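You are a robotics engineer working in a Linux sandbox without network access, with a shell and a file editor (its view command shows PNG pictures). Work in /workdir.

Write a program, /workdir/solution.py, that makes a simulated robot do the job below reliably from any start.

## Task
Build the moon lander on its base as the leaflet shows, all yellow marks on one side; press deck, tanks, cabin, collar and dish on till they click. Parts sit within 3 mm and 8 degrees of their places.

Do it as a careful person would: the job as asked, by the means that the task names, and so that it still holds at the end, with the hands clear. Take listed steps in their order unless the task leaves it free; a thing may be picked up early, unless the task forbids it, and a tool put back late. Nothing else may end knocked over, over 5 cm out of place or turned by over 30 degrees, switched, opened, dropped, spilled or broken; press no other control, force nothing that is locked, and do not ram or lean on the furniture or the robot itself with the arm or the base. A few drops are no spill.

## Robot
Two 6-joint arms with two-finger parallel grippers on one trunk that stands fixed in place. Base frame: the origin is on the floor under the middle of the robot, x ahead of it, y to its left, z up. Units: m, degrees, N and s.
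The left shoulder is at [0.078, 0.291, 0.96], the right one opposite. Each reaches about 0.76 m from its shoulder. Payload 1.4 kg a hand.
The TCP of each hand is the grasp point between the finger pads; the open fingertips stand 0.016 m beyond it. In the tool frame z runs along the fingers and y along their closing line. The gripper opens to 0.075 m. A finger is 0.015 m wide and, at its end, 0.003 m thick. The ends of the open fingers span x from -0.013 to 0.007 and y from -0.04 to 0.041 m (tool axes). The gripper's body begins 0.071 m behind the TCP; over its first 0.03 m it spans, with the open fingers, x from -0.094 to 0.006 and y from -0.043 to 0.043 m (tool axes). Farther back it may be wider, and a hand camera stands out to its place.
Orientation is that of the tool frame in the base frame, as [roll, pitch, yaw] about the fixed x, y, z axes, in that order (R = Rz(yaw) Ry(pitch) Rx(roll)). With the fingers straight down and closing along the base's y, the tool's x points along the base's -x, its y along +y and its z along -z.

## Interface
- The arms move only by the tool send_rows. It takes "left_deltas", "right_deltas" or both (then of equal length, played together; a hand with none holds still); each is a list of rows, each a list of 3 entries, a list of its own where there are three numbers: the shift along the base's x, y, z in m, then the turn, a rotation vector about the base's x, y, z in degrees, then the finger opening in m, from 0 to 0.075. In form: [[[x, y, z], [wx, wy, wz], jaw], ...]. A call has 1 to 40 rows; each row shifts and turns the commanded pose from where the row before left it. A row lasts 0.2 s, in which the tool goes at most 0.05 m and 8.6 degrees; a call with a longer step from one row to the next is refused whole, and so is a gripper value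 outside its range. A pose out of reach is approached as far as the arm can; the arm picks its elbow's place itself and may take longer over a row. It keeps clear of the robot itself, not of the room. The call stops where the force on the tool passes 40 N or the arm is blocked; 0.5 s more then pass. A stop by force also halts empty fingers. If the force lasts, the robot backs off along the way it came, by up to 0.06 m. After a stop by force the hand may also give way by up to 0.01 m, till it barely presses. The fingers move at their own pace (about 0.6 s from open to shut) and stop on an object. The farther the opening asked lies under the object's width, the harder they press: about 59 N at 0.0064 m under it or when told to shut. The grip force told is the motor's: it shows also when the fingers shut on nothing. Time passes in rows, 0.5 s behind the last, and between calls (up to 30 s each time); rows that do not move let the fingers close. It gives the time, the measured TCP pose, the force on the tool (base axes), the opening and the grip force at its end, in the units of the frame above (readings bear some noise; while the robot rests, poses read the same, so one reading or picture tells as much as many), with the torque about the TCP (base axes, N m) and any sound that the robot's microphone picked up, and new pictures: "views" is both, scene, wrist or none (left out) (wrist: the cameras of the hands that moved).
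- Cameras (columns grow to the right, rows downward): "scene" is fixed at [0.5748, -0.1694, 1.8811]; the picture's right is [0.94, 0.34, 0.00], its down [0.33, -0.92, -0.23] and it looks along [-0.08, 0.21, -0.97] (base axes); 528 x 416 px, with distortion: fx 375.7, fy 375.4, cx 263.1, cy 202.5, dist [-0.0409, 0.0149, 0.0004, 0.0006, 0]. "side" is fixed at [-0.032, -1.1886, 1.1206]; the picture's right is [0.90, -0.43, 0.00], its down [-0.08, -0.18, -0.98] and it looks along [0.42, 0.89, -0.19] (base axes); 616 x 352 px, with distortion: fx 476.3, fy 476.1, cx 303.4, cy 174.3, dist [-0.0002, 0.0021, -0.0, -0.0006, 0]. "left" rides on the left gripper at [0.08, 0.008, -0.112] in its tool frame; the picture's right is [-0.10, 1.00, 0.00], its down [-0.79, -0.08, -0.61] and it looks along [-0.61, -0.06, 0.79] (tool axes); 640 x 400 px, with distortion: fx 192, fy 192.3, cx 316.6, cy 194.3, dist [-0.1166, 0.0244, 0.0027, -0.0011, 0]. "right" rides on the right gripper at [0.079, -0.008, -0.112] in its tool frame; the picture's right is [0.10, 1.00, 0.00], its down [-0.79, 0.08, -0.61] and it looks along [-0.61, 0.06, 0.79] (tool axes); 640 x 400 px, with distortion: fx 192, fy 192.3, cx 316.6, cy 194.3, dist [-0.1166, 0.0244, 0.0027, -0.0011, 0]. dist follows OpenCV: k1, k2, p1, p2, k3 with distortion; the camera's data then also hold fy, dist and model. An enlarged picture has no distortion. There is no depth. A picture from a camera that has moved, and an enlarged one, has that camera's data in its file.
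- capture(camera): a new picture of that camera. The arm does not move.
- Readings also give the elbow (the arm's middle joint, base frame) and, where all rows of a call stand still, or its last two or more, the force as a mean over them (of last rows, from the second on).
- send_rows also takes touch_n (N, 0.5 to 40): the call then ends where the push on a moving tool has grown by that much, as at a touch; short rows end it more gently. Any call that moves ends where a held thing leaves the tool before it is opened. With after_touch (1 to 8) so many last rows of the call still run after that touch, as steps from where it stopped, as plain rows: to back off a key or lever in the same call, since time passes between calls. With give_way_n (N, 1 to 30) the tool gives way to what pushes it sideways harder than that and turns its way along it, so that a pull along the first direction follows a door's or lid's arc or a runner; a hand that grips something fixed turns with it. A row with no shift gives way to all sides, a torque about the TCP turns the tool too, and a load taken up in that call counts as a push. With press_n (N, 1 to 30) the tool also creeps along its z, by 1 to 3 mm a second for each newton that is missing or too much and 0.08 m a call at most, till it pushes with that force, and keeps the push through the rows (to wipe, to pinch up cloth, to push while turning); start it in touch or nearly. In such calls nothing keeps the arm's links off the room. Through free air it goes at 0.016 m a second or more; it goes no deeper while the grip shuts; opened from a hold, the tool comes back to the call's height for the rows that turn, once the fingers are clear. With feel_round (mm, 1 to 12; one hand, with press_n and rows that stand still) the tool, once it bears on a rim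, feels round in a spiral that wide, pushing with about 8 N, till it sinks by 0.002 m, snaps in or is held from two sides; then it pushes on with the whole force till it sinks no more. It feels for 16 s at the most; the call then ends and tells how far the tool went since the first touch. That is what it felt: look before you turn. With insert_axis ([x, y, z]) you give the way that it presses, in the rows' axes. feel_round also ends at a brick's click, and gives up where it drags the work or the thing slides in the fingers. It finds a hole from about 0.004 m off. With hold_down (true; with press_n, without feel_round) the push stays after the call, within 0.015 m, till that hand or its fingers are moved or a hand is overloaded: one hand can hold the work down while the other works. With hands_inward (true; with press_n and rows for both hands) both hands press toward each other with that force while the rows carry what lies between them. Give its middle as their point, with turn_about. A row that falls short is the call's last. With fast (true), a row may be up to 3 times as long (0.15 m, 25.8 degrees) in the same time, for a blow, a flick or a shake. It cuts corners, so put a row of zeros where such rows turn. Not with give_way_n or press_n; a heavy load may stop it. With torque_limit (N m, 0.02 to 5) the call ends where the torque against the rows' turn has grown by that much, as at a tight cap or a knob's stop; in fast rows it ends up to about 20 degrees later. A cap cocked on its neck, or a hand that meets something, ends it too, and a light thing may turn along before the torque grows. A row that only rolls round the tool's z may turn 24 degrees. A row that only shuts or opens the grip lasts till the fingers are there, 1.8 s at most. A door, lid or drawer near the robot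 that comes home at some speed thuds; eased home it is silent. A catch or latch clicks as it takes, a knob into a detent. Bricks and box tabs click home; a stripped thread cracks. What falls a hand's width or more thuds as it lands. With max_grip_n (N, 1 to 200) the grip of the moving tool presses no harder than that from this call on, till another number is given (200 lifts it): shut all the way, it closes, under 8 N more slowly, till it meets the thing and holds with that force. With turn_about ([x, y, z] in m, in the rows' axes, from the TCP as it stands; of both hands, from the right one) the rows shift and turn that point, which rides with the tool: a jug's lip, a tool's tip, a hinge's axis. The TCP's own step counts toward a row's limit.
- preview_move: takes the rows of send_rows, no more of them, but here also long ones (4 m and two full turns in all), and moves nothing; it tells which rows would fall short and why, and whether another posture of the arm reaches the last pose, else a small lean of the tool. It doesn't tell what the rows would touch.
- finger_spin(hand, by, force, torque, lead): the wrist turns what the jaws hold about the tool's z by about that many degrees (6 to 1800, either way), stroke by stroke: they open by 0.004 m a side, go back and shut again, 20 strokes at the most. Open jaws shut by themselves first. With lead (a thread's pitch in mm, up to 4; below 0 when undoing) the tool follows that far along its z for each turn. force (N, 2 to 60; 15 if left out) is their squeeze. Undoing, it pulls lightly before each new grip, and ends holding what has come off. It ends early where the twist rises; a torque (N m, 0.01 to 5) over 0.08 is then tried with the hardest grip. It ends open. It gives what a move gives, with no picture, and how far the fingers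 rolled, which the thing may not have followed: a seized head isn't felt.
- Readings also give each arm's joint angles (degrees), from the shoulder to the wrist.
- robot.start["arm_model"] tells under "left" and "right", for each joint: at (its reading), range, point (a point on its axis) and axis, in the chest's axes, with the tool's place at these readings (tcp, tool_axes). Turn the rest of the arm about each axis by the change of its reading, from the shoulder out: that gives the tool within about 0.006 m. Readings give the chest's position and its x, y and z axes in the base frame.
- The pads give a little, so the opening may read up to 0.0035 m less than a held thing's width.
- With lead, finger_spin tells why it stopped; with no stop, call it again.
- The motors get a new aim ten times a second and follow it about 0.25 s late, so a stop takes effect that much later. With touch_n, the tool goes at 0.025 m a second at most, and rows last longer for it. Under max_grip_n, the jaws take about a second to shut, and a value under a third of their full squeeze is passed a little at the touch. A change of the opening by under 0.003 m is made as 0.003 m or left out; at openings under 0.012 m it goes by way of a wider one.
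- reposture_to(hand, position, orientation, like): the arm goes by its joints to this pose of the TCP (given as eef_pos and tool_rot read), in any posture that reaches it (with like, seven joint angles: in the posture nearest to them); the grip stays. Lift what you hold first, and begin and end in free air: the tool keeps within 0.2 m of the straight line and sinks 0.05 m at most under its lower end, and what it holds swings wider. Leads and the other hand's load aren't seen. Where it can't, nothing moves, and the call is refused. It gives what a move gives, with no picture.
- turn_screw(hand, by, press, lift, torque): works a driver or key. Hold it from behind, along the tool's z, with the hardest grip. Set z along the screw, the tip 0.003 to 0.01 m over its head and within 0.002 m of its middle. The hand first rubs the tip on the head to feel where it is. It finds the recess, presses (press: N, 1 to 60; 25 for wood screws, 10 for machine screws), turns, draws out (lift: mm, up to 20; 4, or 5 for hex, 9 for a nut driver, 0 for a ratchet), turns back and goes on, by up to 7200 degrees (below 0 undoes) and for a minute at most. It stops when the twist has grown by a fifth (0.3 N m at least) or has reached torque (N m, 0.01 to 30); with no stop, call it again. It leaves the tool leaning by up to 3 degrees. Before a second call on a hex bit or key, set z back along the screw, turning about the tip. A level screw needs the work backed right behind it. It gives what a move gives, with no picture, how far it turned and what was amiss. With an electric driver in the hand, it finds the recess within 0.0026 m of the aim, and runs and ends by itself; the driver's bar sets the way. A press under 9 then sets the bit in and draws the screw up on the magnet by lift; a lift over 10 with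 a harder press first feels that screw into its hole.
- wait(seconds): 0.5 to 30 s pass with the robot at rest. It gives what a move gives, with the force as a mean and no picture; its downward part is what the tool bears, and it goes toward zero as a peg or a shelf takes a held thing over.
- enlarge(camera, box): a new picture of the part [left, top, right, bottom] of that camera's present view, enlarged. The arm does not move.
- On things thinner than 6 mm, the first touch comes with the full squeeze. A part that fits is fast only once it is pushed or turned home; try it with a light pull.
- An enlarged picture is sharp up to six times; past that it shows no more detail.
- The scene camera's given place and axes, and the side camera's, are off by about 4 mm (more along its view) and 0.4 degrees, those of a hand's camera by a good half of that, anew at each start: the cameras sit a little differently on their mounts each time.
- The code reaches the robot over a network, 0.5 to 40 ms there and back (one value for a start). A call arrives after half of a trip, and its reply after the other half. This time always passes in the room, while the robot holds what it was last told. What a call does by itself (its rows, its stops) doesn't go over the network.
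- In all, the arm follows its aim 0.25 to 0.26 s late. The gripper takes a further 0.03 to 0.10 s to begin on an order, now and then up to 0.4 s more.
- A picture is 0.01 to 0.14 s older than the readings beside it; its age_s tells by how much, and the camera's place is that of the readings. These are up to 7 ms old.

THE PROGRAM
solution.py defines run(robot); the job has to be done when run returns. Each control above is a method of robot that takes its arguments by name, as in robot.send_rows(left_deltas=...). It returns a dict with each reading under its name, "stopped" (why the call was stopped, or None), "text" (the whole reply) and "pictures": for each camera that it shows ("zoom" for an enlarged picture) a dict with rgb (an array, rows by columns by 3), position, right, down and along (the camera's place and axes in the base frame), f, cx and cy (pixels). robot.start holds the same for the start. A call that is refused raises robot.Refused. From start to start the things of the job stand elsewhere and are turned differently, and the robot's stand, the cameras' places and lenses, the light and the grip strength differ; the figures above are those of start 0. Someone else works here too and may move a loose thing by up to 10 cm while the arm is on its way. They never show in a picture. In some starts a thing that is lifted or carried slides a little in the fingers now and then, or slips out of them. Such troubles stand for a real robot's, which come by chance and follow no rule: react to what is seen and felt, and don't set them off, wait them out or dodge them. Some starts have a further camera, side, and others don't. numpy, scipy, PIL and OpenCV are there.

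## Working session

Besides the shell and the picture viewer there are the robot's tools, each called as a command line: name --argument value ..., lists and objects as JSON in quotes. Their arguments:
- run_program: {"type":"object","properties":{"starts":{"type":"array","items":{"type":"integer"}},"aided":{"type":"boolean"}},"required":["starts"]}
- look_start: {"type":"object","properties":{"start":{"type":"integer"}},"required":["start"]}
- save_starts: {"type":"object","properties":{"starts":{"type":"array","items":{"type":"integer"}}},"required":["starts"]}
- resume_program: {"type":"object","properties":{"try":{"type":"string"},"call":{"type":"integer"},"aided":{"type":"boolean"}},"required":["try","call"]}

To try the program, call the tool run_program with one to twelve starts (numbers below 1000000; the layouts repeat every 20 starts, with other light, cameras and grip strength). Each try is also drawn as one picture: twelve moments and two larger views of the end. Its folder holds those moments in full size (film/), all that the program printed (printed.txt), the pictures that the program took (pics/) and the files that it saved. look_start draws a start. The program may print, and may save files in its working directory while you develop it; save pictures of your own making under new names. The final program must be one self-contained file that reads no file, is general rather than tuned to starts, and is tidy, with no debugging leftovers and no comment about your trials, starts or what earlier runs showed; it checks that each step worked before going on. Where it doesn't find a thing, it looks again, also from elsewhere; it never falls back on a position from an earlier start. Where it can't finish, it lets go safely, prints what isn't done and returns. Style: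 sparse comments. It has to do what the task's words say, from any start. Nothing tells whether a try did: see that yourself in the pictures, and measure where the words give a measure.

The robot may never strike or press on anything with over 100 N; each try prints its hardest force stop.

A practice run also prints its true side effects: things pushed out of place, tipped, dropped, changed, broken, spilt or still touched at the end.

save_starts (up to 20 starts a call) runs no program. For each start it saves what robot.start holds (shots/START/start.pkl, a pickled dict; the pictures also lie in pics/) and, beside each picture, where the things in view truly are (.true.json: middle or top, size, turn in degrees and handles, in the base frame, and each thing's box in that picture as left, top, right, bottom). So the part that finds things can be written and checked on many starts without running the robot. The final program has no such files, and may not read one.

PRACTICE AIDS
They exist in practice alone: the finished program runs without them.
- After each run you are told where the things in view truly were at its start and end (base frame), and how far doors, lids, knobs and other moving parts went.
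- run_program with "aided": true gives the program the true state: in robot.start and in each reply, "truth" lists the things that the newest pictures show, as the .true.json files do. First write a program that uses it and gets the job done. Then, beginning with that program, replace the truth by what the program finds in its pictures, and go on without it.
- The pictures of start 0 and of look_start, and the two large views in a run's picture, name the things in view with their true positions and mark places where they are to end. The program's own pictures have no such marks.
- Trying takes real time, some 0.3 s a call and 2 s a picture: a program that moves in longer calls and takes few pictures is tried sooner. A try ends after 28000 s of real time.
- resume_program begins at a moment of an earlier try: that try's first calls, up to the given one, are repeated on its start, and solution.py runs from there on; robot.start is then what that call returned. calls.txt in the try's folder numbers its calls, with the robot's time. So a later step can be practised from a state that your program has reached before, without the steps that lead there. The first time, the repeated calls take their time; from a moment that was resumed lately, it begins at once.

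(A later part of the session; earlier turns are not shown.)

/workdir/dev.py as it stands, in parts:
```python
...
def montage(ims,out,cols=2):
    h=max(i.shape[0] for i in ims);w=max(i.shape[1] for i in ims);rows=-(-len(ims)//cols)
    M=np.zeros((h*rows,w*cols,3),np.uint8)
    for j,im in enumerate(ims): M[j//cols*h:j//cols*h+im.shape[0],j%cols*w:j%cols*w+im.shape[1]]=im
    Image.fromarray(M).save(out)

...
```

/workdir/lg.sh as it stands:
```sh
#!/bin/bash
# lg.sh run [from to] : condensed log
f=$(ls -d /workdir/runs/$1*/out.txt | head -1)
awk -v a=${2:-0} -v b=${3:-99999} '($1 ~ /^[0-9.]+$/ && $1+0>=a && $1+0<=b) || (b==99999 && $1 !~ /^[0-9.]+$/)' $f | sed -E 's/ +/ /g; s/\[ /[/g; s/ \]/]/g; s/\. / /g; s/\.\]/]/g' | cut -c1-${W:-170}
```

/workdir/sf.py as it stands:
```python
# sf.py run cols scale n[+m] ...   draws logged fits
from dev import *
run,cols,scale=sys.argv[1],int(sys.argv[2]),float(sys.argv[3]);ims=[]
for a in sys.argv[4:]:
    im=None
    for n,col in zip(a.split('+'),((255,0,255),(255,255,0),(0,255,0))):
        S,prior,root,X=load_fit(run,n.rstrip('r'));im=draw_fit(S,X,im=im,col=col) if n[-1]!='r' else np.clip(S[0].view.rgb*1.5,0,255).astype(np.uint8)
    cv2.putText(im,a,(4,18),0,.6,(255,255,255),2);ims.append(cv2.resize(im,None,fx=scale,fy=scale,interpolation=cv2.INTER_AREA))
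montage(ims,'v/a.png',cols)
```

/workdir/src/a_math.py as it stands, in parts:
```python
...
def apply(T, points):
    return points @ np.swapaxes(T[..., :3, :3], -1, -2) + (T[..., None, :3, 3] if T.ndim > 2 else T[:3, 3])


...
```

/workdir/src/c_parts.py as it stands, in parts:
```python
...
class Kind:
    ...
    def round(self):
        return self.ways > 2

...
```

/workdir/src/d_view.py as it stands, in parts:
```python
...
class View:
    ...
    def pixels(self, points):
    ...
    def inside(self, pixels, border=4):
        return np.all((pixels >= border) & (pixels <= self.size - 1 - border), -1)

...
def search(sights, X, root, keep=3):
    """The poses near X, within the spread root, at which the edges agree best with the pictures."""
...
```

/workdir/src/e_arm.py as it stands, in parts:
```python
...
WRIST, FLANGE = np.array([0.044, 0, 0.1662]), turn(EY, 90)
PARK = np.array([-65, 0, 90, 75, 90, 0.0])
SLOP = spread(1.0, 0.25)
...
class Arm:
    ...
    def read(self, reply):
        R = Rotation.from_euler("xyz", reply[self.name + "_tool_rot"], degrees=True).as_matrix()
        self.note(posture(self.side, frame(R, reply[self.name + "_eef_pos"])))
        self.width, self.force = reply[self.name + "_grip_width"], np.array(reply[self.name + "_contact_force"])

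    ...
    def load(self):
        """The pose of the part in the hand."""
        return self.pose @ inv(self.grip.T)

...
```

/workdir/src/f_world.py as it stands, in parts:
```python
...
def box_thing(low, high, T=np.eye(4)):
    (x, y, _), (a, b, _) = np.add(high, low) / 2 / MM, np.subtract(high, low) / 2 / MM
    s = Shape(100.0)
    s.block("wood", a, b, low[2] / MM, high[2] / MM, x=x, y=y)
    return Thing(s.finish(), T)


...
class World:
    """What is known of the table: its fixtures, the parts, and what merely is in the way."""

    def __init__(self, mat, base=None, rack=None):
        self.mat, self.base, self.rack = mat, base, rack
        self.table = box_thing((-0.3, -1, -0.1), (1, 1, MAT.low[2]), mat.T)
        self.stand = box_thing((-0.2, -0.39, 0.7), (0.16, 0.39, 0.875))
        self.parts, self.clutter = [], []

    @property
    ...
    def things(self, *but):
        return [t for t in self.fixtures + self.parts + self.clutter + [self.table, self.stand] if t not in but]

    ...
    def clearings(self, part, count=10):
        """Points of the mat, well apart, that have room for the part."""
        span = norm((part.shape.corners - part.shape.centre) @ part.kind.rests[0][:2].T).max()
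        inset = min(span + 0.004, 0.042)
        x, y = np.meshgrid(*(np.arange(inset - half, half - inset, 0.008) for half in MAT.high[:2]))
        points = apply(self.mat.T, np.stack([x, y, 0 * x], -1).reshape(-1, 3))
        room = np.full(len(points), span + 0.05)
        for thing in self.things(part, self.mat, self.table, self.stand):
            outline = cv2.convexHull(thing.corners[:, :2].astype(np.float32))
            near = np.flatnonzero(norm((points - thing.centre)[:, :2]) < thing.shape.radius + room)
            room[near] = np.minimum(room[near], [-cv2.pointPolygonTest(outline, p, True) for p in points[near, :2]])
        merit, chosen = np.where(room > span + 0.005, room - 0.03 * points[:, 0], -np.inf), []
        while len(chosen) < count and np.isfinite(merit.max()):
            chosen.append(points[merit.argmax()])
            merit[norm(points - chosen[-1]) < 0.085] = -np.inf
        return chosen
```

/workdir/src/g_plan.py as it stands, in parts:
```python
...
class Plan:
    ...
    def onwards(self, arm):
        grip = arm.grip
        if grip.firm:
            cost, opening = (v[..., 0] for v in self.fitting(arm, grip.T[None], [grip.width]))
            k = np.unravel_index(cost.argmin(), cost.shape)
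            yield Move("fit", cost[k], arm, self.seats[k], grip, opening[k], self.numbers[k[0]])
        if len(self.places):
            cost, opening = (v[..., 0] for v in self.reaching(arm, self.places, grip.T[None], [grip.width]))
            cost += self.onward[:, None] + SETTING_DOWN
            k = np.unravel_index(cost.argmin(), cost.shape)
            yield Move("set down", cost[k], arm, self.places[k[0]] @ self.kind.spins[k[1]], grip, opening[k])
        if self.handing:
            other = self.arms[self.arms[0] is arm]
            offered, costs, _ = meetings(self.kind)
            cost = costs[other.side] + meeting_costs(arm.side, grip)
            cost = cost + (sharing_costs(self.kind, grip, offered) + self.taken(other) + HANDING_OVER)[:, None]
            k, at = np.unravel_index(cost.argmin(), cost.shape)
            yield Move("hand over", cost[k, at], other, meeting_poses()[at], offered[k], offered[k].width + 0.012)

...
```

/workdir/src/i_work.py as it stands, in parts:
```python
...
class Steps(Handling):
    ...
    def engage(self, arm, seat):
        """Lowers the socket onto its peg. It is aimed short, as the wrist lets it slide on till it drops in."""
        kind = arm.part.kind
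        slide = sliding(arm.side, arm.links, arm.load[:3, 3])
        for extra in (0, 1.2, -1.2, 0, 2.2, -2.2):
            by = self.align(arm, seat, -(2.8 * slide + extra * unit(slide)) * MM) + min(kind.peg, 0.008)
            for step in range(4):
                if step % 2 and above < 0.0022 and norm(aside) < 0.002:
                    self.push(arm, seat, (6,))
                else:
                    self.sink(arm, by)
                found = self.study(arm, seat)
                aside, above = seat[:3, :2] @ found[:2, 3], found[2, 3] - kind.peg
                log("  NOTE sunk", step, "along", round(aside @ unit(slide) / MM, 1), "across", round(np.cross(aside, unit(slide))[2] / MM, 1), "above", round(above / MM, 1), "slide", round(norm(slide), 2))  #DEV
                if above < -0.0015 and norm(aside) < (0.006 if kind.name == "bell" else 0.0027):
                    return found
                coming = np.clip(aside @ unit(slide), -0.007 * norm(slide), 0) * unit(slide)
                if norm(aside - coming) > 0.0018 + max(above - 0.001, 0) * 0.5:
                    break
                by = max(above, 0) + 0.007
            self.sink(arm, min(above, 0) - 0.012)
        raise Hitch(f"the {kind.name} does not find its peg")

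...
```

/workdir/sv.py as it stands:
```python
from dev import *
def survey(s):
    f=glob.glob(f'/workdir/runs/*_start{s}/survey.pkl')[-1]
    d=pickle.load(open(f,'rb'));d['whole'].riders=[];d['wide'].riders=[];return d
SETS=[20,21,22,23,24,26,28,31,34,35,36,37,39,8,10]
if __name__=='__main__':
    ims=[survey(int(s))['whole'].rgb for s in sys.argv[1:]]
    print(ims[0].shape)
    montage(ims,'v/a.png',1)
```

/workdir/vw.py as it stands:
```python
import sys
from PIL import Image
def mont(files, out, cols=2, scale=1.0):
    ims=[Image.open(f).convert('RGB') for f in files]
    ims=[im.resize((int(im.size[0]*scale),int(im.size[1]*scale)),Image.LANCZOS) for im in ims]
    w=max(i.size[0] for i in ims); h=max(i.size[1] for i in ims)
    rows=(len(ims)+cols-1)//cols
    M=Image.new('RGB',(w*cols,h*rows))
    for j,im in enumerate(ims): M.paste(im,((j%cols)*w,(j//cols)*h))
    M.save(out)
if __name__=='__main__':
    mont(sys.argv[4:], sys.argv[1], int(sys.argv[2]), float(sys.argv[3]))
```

View /workdir/runs/015_start28/film.png

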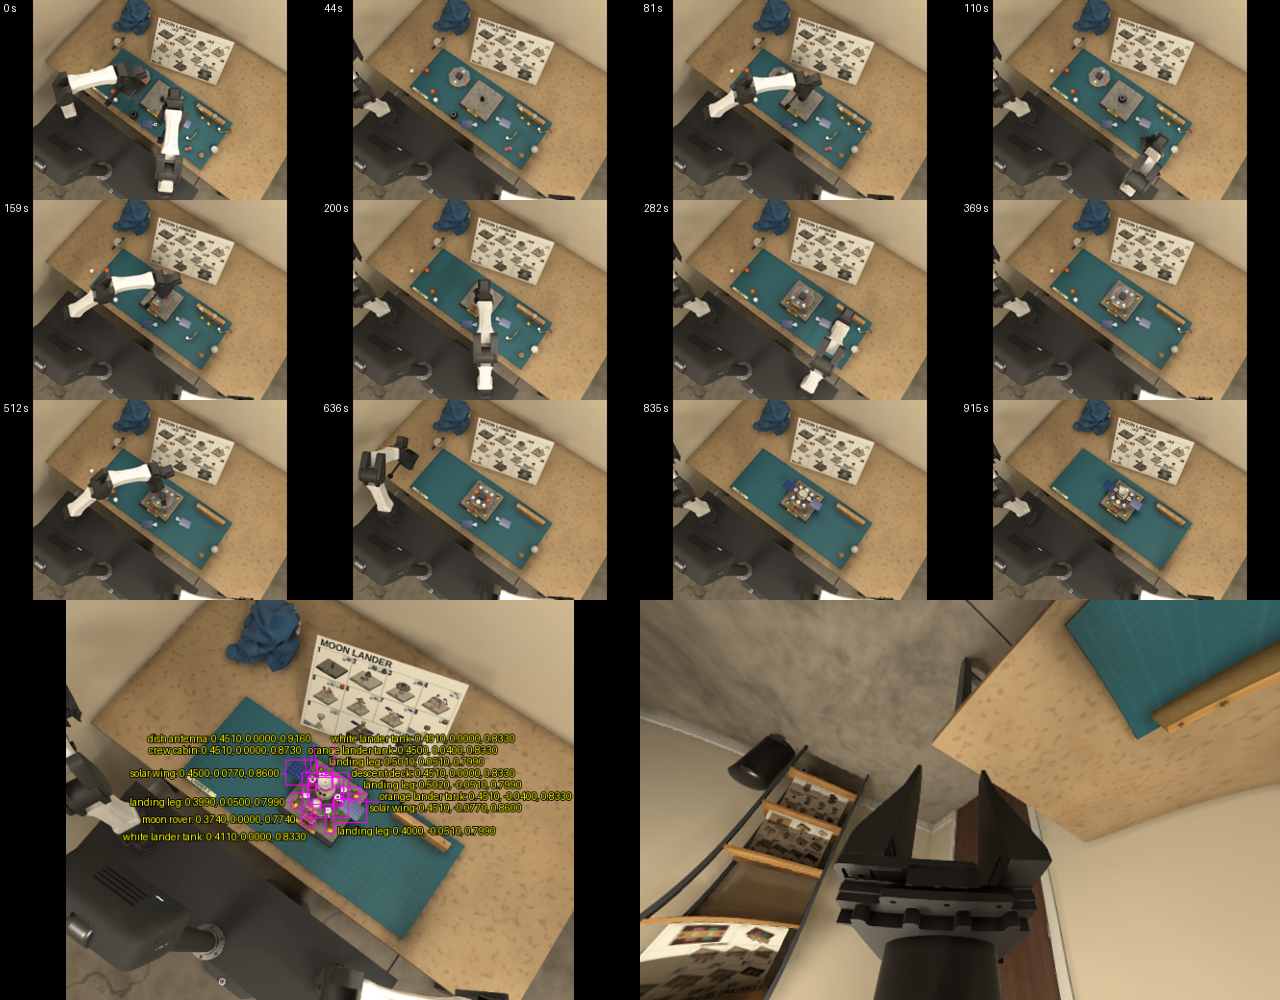

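```bash
cd /workdir; ./lg.sh 015_start39 9 60 | cut -c1-330 | tail -8; W=400 ./lg.sh 015_start39 9 60 | grep REPLY
cat > al.py <<'E'
# al.py run [from to]: one line per move
import sys,glob,re
a,b=(float(v) for v in (sys.argv[2:4]+['0','1e9'][len(sys.argv[2:4]):]))
for f in sorted(glob.glob(f'/workdir/runs/{sys.argv[1]}*/out.txt')):
  print('##',f.split('/')[-2]);n=0;cur=''
  def flush():
    global cur,n
    if n: cur+=f' a{n}'
    n=0
  for l in open(f):
    l=re.sub(r' +',' ',l.strip()).replace('[ ','[').replace(' ]',']').replace('. ',' ').replace('.]',']')
    m=re.match(r'([\d.]+) (.*)',l)
    if not m:
        if 'Error' in l or l.startswith('dev.'): cur+='\n'+l
        continue
    t,l=float(m[1]),m[2]
    if not a<=t<=b: continue
    if l.startswith('=='):
        flush();w=l.split(' q ');g=re.findall(r'\[(.*?)\]',w[1]);x=w[0][3:].replace(' left',' L').replace(' right',' R').replace('hand over','HO').replace('set down','SD')
        cur+=('\n' if ' pick' in x else ' |')+f'{t:.0f} '+(x if ' pick' in x else re.sub(r'^(\w+ tank|\w+) ','',x))+(f' z[{g[2]}] c{l.split()[-1]}' if ' fit' in x else '')
    elif l.startswith('miss'): n+=1
    elif l.startswith('NOTE sunk'): flush();w=l.split();cur+=f' s({w[4]},{w[6]},{w[8]})'
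    elif l.startswith('pushed'): flush();cur+=' p'+l.split()[1]
    elif l.startswith('REPLY'): flush();cur+=' SNAP' if 'snap' in l else ' <'+l[6:].split('[')[-1][1:70]+'>'
    elif l.startswith('STUDY') and re.search(r'(p\d+|SNAP)$',cur) and not cur.endswith('p6'): cur+=' ='+re.findall(r'\[(.*?)\]',l)[0].replace(' ',',')
    elif l.startswith(('HITCH','NOTE','cpu')): flush();cur+=f'\n   {t:.0f} '+l.replace(' < advance < build','')[:150]
  flush();print(cur.strip())
E
python al.py 015_start28; python al.py 015_start21 380
```

```text
 43.5 follow left step [96.93 35.09 -7.97 -31.28 5.95 16.73] miss [0.38 -0.18 0.75 -0.38 -0.07 0.08]
 43.5 fit#309 f-1+f1 cam score 0.65 n 147 strain 3.3 [3.8 1.1 -2.2] [0 0 0]
 43.5 fit#310 mat+base+rack cam score 0.43 n 2627 strain 3.0 [-5.9 -12.6 -2.4] [-1.3 -3 0.9]
 43.5 route left spare 2.0 rows 22 [0 0] [0 0]
 49.2 REPLY send_rows stopped in row 23 (left hand): the arm was blocked; the commanded pose is now the measured one ['the left forearm leant on something, up to 16 N', '
 49.9 REPLY reposture_to None ['stops so far: 1']
 49.9 Traceback (most recent call last):
 49.9 cpu 30 real 118 MB 460
 43.5 REPLY send_rows None ['the left forearm leant on something, up to 7 N']
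 49.2 REPLY send_rows stopped in row 23 (left hand): the arm was blocked; the commanded pose is now the measured one ['the left forearm leant on something, up to 16 N', 'stops so far: 1', 'stopped in row 23 (left hand): the arm was blocked; the commanded pose is now the measured one']
 49.9 REPLY reposture_to None ['stops so far: 1']
## 015_start28
8 NOTE survey 16 loose []
50 bell pick L 0.0 |68 fit L 0.0 z[0.3 -0 -1] c38 a3 s(-1.5,0.3,-6.9) p4 =0.42,-0.18,-0
92 rover pick R 0.2 |112 fit R 0.1 z[-0 0.4 -0.9] c74 a3 s(-0.7,0.1,-2.7) p4 =0.36,-0.55,0.51
131 deck pick L 0.0 |150 fit L 0.0 z[0.3 -0 -1] c106 a5 s(-0.4,-0.3,0.5) p6 s(-0.7,0.2,-13.1) SNAP p13 =-0.48,0.24,-0.06
178 leg pick R 0.6 |197 fit R 0.4 z[-0.4 -0 -0.9] c148 a3 s(-0.6,0.1,-8.3) p4 =0.57,-0.02,0.66
213 leg pick R 0.9 |228 fit R 1.0 z[-0.3 -0 -1] c176 a6 s(1.6,-0.1,1.6) p6 s(1.6,-0.2,1.5) s(1.7,-0.2,1.6) p6 s(1.8,-0.3,1.5) a5 s(-0.5,-0.1,-8.9) p4 =0.27,0.35,0.67
274 leg pick R 13.0 |295 HO L 6.2 |341 fit L 0.2 z[0.4 -0 -0.9] c251 a3 s(-0.5,-0.3,-2.1) p4 =0.26,0.33,0.47
361 leg pick R 8.5 |386 HO L 6.9 |419 fit L 1.0 z[-0 -0 -1] c298 a2 s(0.3,-0.1,-0.5) p6 s(0.1,-0.5,-9.2) p4 =-0.08,0.5,0.3
442 orange tank pick L 0.4 |455 fit L 0.0 z[0.3 -0 -1] c324 a4 s(-1.1,-0.2,-2.3) p13 p19 p25 p31 =-0.76,0.45,5.05 p13 p19 p25 p31 =-0.53,0.64,4.91 p13 p19 p25 p31 =-0.46,0.71,4.88
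   496 HITCH fit the orange tank does not go home |499 fit L 0.8 z[0.2 -0 -1] c356 a7 s(-0.4,0.2,-3.1) p13 SNAP p19 =1.32,-0.12,-1.83
528 orange tank pick R 0.5 |551 fit R 0.3 z[0.6 0 -0.8] c392 a6 s(-0.5,0.3,-4.0) p13 SNAP p19 =0.01,-0.1,0.27
579 white tank pick L 0.4 |598 fit L 0.0 z[0.3 0 -1] c425 a4 s(-0.2,-0.3,-6.8) p13 SNAP p19 =0.16,0.02,-0.37
622 white tank pick L 1.0 |636 fit L 0.4 z[0.3 -0 -1] c454 a6 s(-3.7,1.1,-1.4) a4 s(-2.2,0.6,-1.3) s(-2.3,0.7,-1.2) s(-2.3,0.7,-1.2) s(-2.4,0.8,-1.2) a10 s(1.0,-0.7,-8.3) SNAP p13 =1.44,0.22,-1.3
701 cabin pick L 0.1 |717 fit L 0.0 z[0.3 -0.2 -0.9] c524 a6 s(0.0,-0.1,-7.5) SNAP p13 =0.34,-0.17,0.14
744 wing pick R 0.4 |769 fit R 0.0 z[-0.4 0 -0.9] c559 a2 s(-0.4,-0.1,-9.3) p4 =-0.09,-0.22,0.4
785 wing pick L 0.9 |812 fit L 0.7 z[-0.6 0 -0.8] c587 a2 s(-0.2,0.3,-5.3) p4 =-0.02,0.36,0.67
830 collar pick R 1.1 |846 fit R 0.5 z[0.3 0 -1] c611 a5 s(-0.3,0.1,-5.5) SNAP p13 =0.02,-0.01,-0.08
871 dish pick R 0.0 |886 fit R 0.0 z[0.4 0 -0.9] c641 a5 s(-0.5,0.1,-5.2) SNAP p13 =-0.48,-0.01,1.38
   915 cpu 83 real 1524 MB 459
## 015_start21
|382 SD L 8.5
395 leg pick L 3.9 |412 fit L 0.0 z[0.1 -0.8 -0.6] c305 a5 s(-1.1,-0.4,-5.1) p4 =0.16,1.06,0.03
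439 leg pick R 7.5 |465 HO L 7.3 |498 fit L 0.2 z[-0.4 0.4 -0.8] c354 a3 s(-0.9,0.1,-4.1) p4 =0.53,-0.6,0.45
518 leg pick R 10.5 |540 SD R 9.7
557 leg pick L 5.7 |580 HO R 5.5 |617 fit R 0.3 z[0.4 0 -0.9] c424 a2 s(-1.2,1.0,0.7) p6 s(-1.1,1.1,0.5) s(-0.9,1.3,0.4) p6 s(-0.7,1.5,0.4) a4 s(-1.5,0.4,0.3) p6 s(-1.0,0.7,0.1) s(-0.9,0.7,0.0) p6 s(-0.5,0.9,-0.1) a5 s(-0.1,0.1,0.3) p6 s(0.2,0.2,0.2) s(0.4,0.3,0.1) p6 s(0.7,0.3,0.1) a1 s(1.2,0.1,0.2) p6 s(1.8,2.1,-10.7) a8 s(-3.3,-0.5,0.1) a14 s(0.6,0.7,0.1) p6 s(0.4,0.4,0.3) s(0.3,0.2,0.3) p6 s(0.3,0.2,0.3)
   745 HITCH engage < fit the leg does not find its peg |748 fit R 2.2 z[0.4 0 -0.9] c545 a6 s(-1.1,0.6,0.5) p6 s(-1.1,0.4,0.6) s(-0.6,0.5,0.5) p6 s(-0.0,0.6,0.3) a8 s(-2.0,0.7,0.0) s(-1.6,1.0,-0.2) s(-1.3,1.3,-0.3) p6 s(-1.0,1.5,-0.5) a14 s(-1.7,1.4,0.9) s(-1.7,1.4,1.0) s(-1.8,1.3,1.1) s(-1.8,1.2,1.2) a11 s(-1.1,-0.2,1.0) p6 s(-1.0,-0.4,1.1) s(-0.9,-0.4,1.2) p6 s(-0.8,-0.6,1.4) a1 s(-1.8,0.5,1.2) p6 s(-1.5,0.4,1.2) s(-1.3,0.3,1.3) p6 s(-0.8,0.4,1.1) a1
   881 HITCH straight < align < engage < fit the right arm cannot reach
   881 NOTE aborted
   881 cpu 100 real 1524 MB 460
```

```bash
cd /workdir; ./lg.sh 015_start21 617 642 | grep -v follow | head -24; ./lg.sh 015_start28 464 482 | grep -v follow; ls runs/015_start39/film | head -20
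```

```text
 617.3 fit#656 leg obj score 0.68 n 267 strain 0.8 [0.8 0.7 0] [0.7 1.1 -0.5]
 617.3 == leg fit right 0.3 q [29 55 58 59 105 71] grip [-4 -0 21] [0.4 0 -0.9] [-0 1 -0] call 424
 617.3 route right spare 1.5 rows 25 [0 0] [0 -4]
 623.8 fit#657 mat+base+rack+deck cam score 0.39 n 1867 strain 3.1 [-0.8 -0.3 3.5] [0.6 -0.6 -0.1]
 623.8 fit#658 deck cam score 0.61 n 345 strain 0.1 [-0.5 0.1 0.2] [-0 0 -0]
 623.8 fit#659 leg obj score 0.60 n 223 strain 0.2 [0.2 -0.2 -0.3] [-0.1 0.2 0.2]
 623.8 STUDY [-2.02 1.03 42.62] [1.1 0.1 0.4] F [-0.8 -0.3 0.7]
 623.8 miss [-6.47 -1.39] height 33.0 turned 1.1
 626.5 fit#660 deck cam score 0.55 n 438 strain 1.1 [1.1 -0.4 -0.6] [0 -0.1 -0.1]
 626.5 fit#661 leg obj score 0.55 n 119 strain 1.9 [0.8 -0.7 -0.6] [-1.7 -1.2 -0.5]
 626.5 STUDY [0.4 1.54 17.9] [0.1 -2 -0.6] F [-3 -2.7 0.1]
 626.5 miss [-0.12 -0.38] height 8.3 turned 2.1
 629.2 fit#662 deck cam score 0.60 n 436 strain 0.3 [0.1 -0 0.5] [-0 0.1 -0]
 629.2 fit#663 leg obj score 0.43 n 97 strain 0.5 [0 -0.3 -0] [-0.6 0.4 -0.6]
 629.2 STUDY [-0.23 -1.55 10.25] [-1.7 -1.8 -1.2] F [-0.5 0.5 2.5]
 629.2 NOTE sunk 0 along -1.2 across 1.0 above 0.7 slide 0.21
 631.5 pushed 6 F [-4.5 -2.3 8.7]
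 632.5 fit#664 deck cam score 0.59 n 436 strain 1.6 [-0.2 -0.6 1.2] [-0.1 -0.1 -0.1]
 632.5 fit#665 leg obj score 0.43 n 95 strain 0.3 [0.1 -0.1 -0.2] [-0 0.4 -0.3]
 632.5 STUDY [-0.03 -1.55 10.08] [-2.3 -1.5 -1.5] F [-0.8 0.4 7.8]
 632.5 NOTE sunk 1 along -1.1 across 1.1 above 0.5 slide 0.21
 634.6 fit#666 deck cam score 0.58 n 435 strain 0.7 [-0.1 0.4 -0.8] [0.1 0.1 0]
 634.6 fit#667 leg obj score 0.44 n 96 strain 0.1 [0.1 -0.1 -0.1] [-0.1 0.3 -0.2]
 634.6 STUDY [0.12 -1.57 9.98] [-2.5 -1.3 -1.7] F [-3.9 -2.3 1.9]
 465.7 fit#433 deck cam score 0.62 n 974 strain 0.7 [0.1 0.7 0.4] [-0 0 0.1]
 465.7 fit#434 orange tank obj score 0.71 n 138 strain 0.2 [0.1 -0.3 -0.2] [0 -0.1 -0.1]
 465.7 STUDY [0.44 2.96 16.28] [-0.1 0.2 0.1] F [1.2 -0.2 -0.8]
 465.7 miss [0.66 0.59] height 8.3 turned 0.2
 468.4 fit#435 deck cam score 0.61 n 853 strain 0.2 [-0.1 -0 -0.3] [-0.1 -0.1 -0]
 468.4 fit#436 orange tank obj score 0.73 n 138 strain 0.0 [-0.1 0 0] [-0 0.2 -0.1]
 468.4 STUDY [-1.1 0.35 5.74] [-1.4 0.8 0] F [-1 -0.1 0.7]
 468.4 NOTE sunk 0 along -1.1 across -0.2 above -2.3 slide 0.11
 471.4 pushed 13 F [-4.1 3.3 15.8]
 472.9 pushed 19 F [-2.3 2.1 22.1]
 474.5 pushed 25 F [-1.7 0.7 27.1]
 476.0 pushed 31 F [-1.4 0.8 32.3]
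 477.8 fit#437 deck cam score 0.61 n 837 strain 0.4 [-0.2 -0.1 0.5] [-0 -0.1 0]
 477.8 fit#438 orange tank obj score 0.70 n 139 strain 6.6 [0.2 -1.5 0.6] [-5.8 -0.7 0.2]
 477.8 STUDY [-0.76 0.45 5.05] [-1.1 -4.3 0.2] F [-1.4 1.5 7.3]
 480.7 pushed 13 F [-2.7 2.5 16]
00_0s.png
01_0s.png
02_6s.png
03_6s.png
04_9s.png
05_9s.png
06_44s.png
07_44s.png
08_49s.png
09_49s.png
10_50s.png
11_50s.png
```

View /workdir/runs/015_start39/film.png

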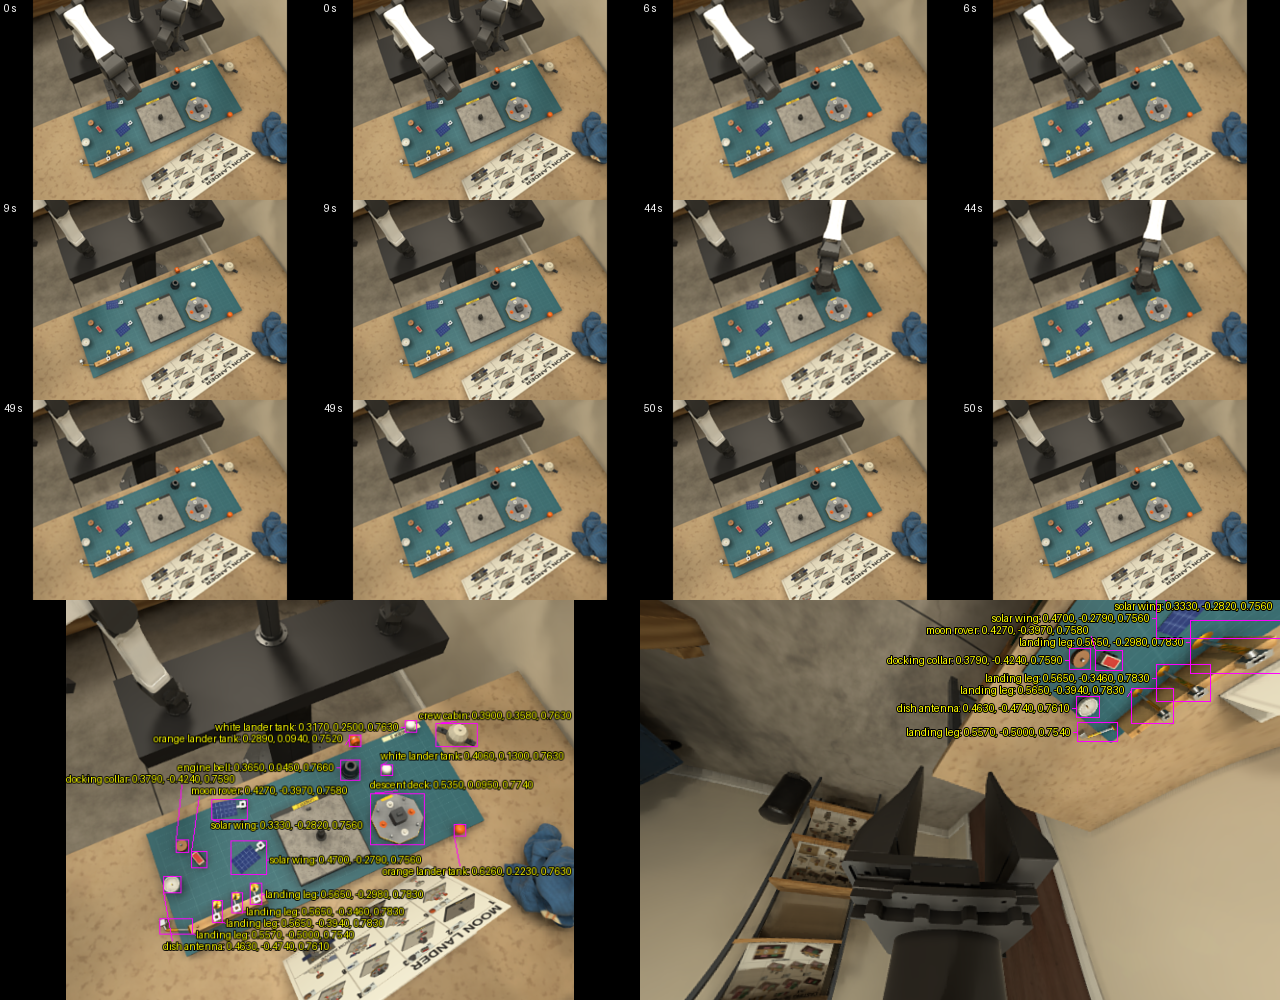

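```bash
cd /workdir; grep -l 'leant' runs/*/out.txt; grep -h 'leant' runs/*/out.txt | cut -c1-140; cat runs/015_start39/moves.txt | cut -c1-260; ls shots/*/pics | grep -c side; for s in $(seq 0 19); do ls shots/$s/pics/*side.png 2>/dev/null; done | tr '\n' ' '
```

```text
runs/013_start39/out.txt
runs/015_start39/out.txt
   4.9   REPLY send_rows None ['the left forearm leant on something, up to 6 N']
   5.6   REPLY reposture_to None ['the left forearm leant on something, up to 6 N']
   8.6   REPLY send_rows None ['the left forearm leant on something, up to 8 N']
   4.9   REPLY send_rows None ['the left forearm leant on something, up to 6 N']
   5.6   REPLY reposture_to None ['the left forearm leant on something, up to 6 N']
   8.6   REPLY send_rows None ['the left forearm leant on something, up to 8 N']
  43.5   REPLY send_rows None ['the left forearm leant on something, up to 7 N']
  49.2   REPLY send_rows stopped in row 23 (left hand): the arm was blocked; the commanded pose is now the measured one ['the left forearm l
4.9 -1 1 0 46.284 21.058 75.762 82.689 90.359 45.682 -1.0 -1.0 1.0 -1.0 -1.0 -1.0 -65.5 -1.4 91.0 74.1 89.37 -0.5 -65.08 0.0 90.0 75.0 89.97 0.0 -63.521 -0.498 90.182 75.417 90.249 0.559
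8.6 1 1 0 15.904 13.076 92.922 73.908 89.299 15.805 -1.0 -1.0 -1.0 1.0 1.0 -1.0 -65.5 -1.4 89.0 75.9 90.63 -0.5 -65.08 0.0 90.0 75.0 90.03 0.0 -64.707 0.152 89.894 75.255 90.15 0.573
43.5 -1 22 3 -63.521 -0.498 90.182 75.417 90.249 0.559 1.0 1.0 -1.0 -1.0 1.0 1.0 33.827 35.989 81.215 43.235 96.804 17.789 33.407 34.589 82.215 44.135 96.204 17.289 33.79 34.412 82.968 43.758 96.135 17.37
60
shots/0/pics/000_side.png shots/1/pics/000_side.png shots/2/pics/000_side.png shots/3/pics/000_side.png shots/4/pics/000_side.png shots/5/pics/000_side.png shots/6/pics/000_side.png shots/7/pics/000_side.png shots/8/pics/000_side.png shots/9/pics/000_side.png shots/10/pics/000_side.png shots/11/pics/000_side.png shots/12/pics/000_side.png shots/13/pics/000_side.png shots/14/pics/000_side.png shots/15/pics/000_side.png shots/16/pics/000_side.png shots/17/pics/000_side.png shots/18/pics/000_side.png shots/19/pics/000_side.png 
```

```bash
cd /workdir; python vw.py v/a.png 3 0.7 $(for s in 19 0 1 2 3 4 5 6 7 8 9 10; do echo shots/$s/pics/000_side.png; done); python - <<'E'
import pickle
for s in range(20):
    d=pickle.load(open(f'/workdir/shots/{s}/start.pkl','rb'));print(s,d['left_joint angles'][:1],d['right_joint angles'][:1],[round(float(x),2) for x in d['pictures']['side']['position']],end=' | ')
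E
```

```text
0 [27.1] [-23.8] [-0.03, -1.19, 1.12] | 1 [33.9] [30.2] [-0.13, -0.86, 1.15] | 2 [28.5] [-31.0] [0.44, -0.9, 1.23] | 3 [-28.9] [-37.3] [0.96, -0.84, 1.12] | 4 [9.2] [-19.7] [0.99, -0.69, 1.26] | 5 [30.2] [-38.1] [-0.07, -1.2, 1.16] | 6 [44.8] [10.8] [-0.18, -1.2, 1.2] | 7 [-35.9] [-30.4] [0.9, -0.82, 1.24] | 8 [30.2] [30.0] [0.4, -0.93, 1.07] | 9 [29.2] [-36.3] [0.57, -0.92, 1.29] | 10 [17.8] [-30.5] [0.13, 0.5, 1.67] | 11 [11.0] [-24.3] [-0.32, -1.48, 1.27] | 12 [-20.4] [11.3] [0.31, -0.97, 1.1] | 13 [-23.9] [22.2] [0.26, -0.93, 1.32] | 14 [17.4] [-25.3] [0.74, -0.77, 1.29] | 15 [34.6] [16.7] [0.09, -0.97, 1.16] | 16 [-28.9] [-37.4] [0.43, -0.96, 1.17] | 17 [16.4] [42.2] [-0.12, -1.16, 1.25] | 18 [-26.7] [-39.9] [0.29, -0.92, 1.26] | 19 [47.7] [4.0] [-0.16, -1.24, 1.14] | 
```

View /workdir/v/a.png

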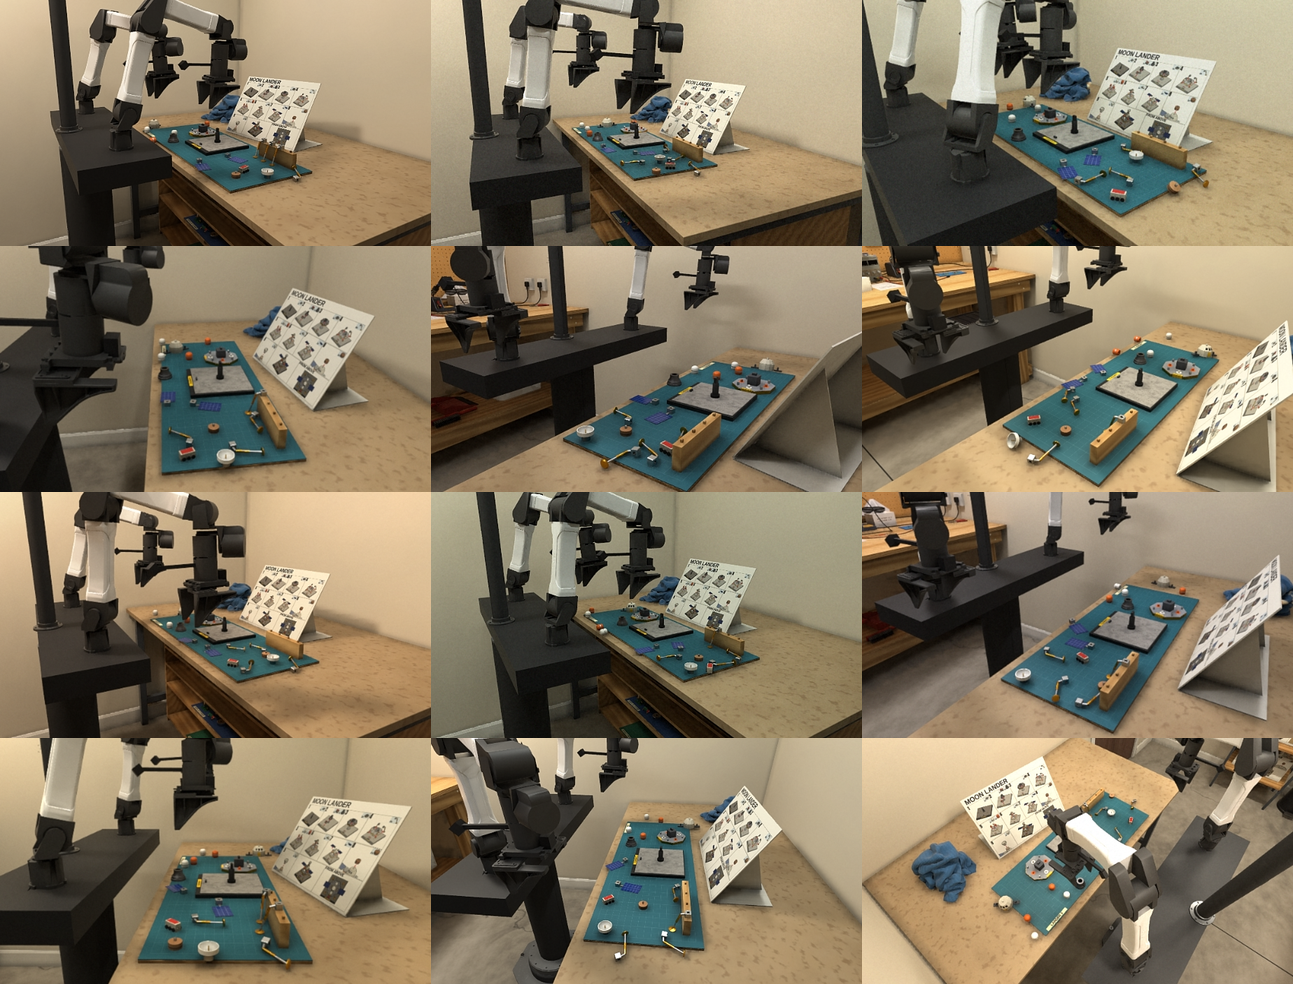

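```bash
cd /workdir; cat > wl.py <<'E'
from sv import *
ims=[]
for s in (39,26,28,20,35,22):
    d=survey(s);v=d['wide'];M=d['mat'];im=cv2.resize(v.rgb,None,fx=1.2,fy=1.2)
    for y in (.6,.7,.75,.8):
        P=apply(M,np.c_[np.linspace(-.6,.7,130),np.full(130,y),np.full(130,-.009)]);uv=v.pixels(P);uv=uv[v.inside(uv)]*1.2
        for u in uv.astype(int): im[u[1],u[0]]=(255,0,255) if y!=.75 else (0,255,0)
    cv2.putText(im,f'{s} y={M[1,3]:.3f}',(4,18),0,.6,(255,255,255),2);ims.append(im)
montage(ims,'v/a.png',3)
E
python wl.py
```

```text
(no output)
```

View /workdir/v/a.png

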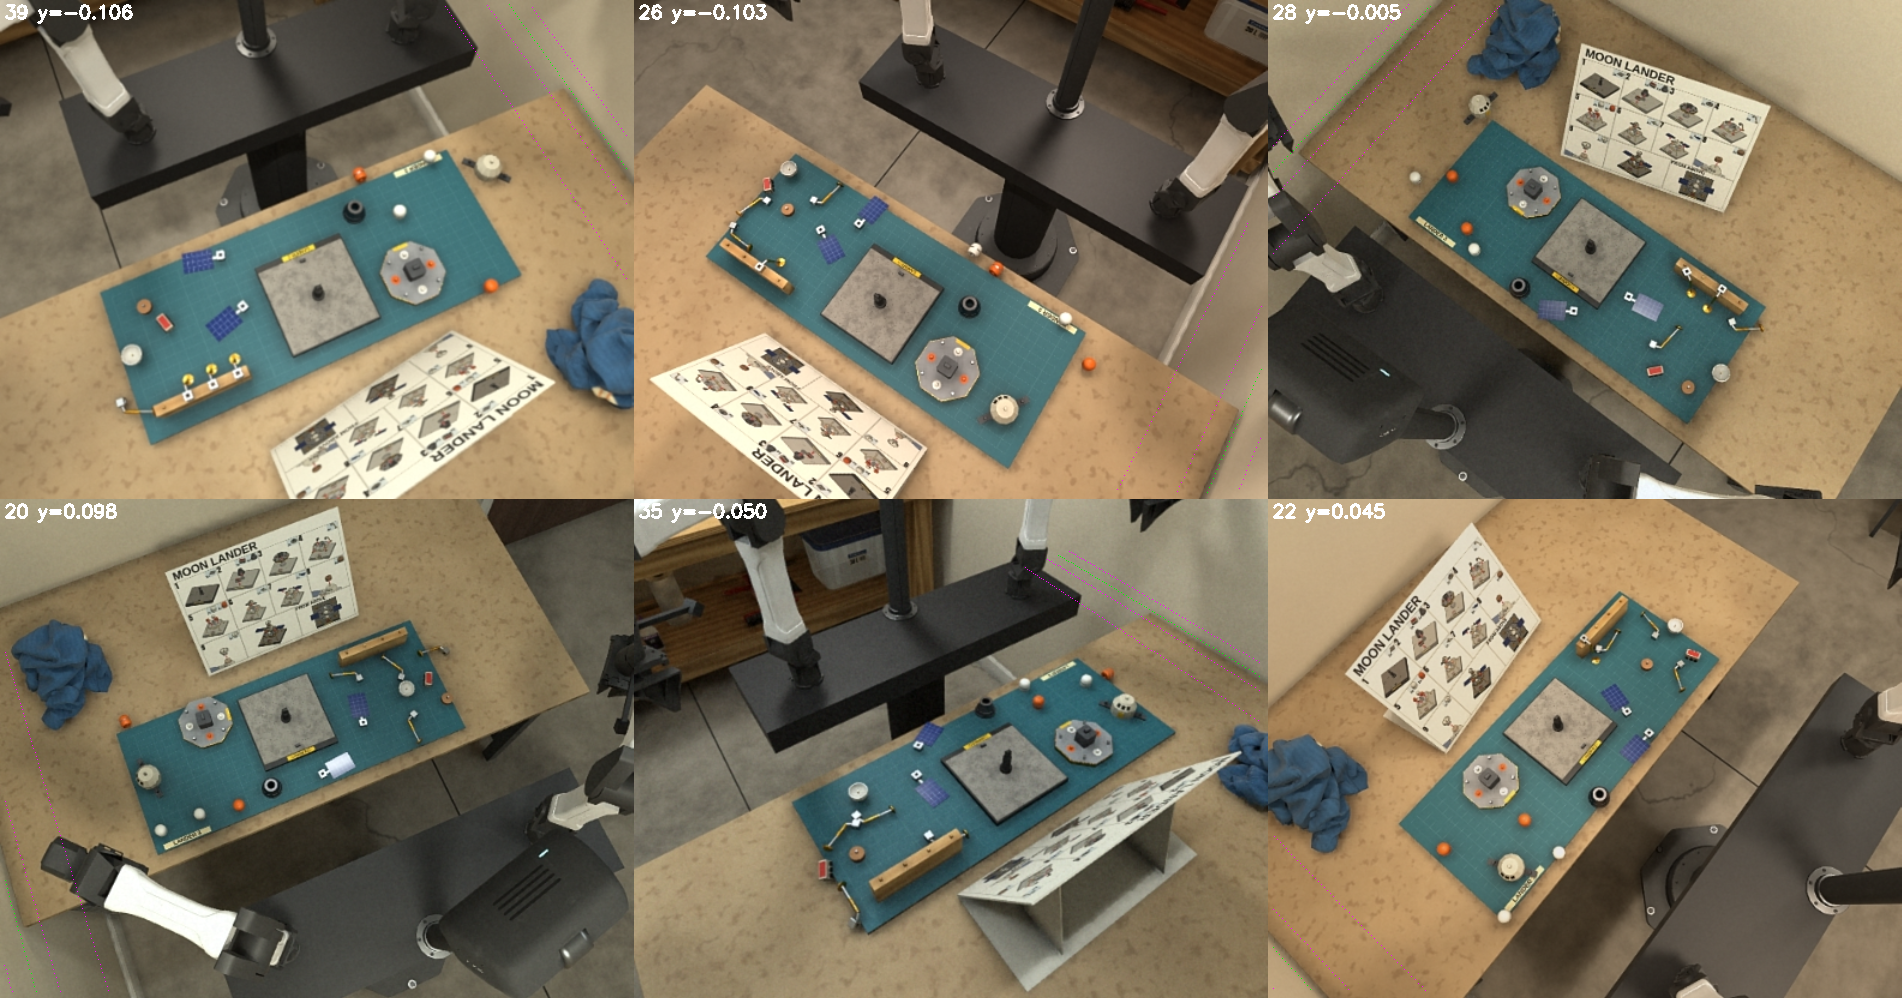

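```bash
cd /workdir; python - <<'E'
p='src/e_arm.py';s=open(p).read()
s=s.replace("PARK = np.array([-65, 0, 90, 75, 90, 0.0])","PARK = np.array([-55, -25, 115, 75, 90, 0.0])")
open(p,'w').write(s)
p='src/f_world.py';s=open(p).read()
s=s.replace('''        self.stand = box_thing((-0.2, -0.39, 0.7), (0.16, 0.39, 0.875))
''','''        self.room = [self.table, box_thing((-0.2, -0.39, 0.7), (0.16, 0.39, 0.875)),
                     box_thing((-1, 0.7, -0.1), (1, 0.9, 1), mat.T)]
''')
s=s.replace("self.clutter + [self.table, self.stand] if","self.clutter + self.room if")
s=s.replace("self.things(part, self.mat, self.table, self.stand)","self.things(part, self.mat, *self.room)")
s=s.replace('''its fixtures, the parts, and what merely is in the way."""''','''its fixtures, the parts, and what merely is in the way, as the robot's stand and the wall."""''')
open(p,'w').write(s)
E
python sf.py 015_start28 2 1 435+436 437+438; cp v/a.png v/b.png;  python sf.py 015_start21 2 1 660+661 662+663; python vw.py v/c.png 1 1 v/b.png v/a.png
```

```text
(no output)
```

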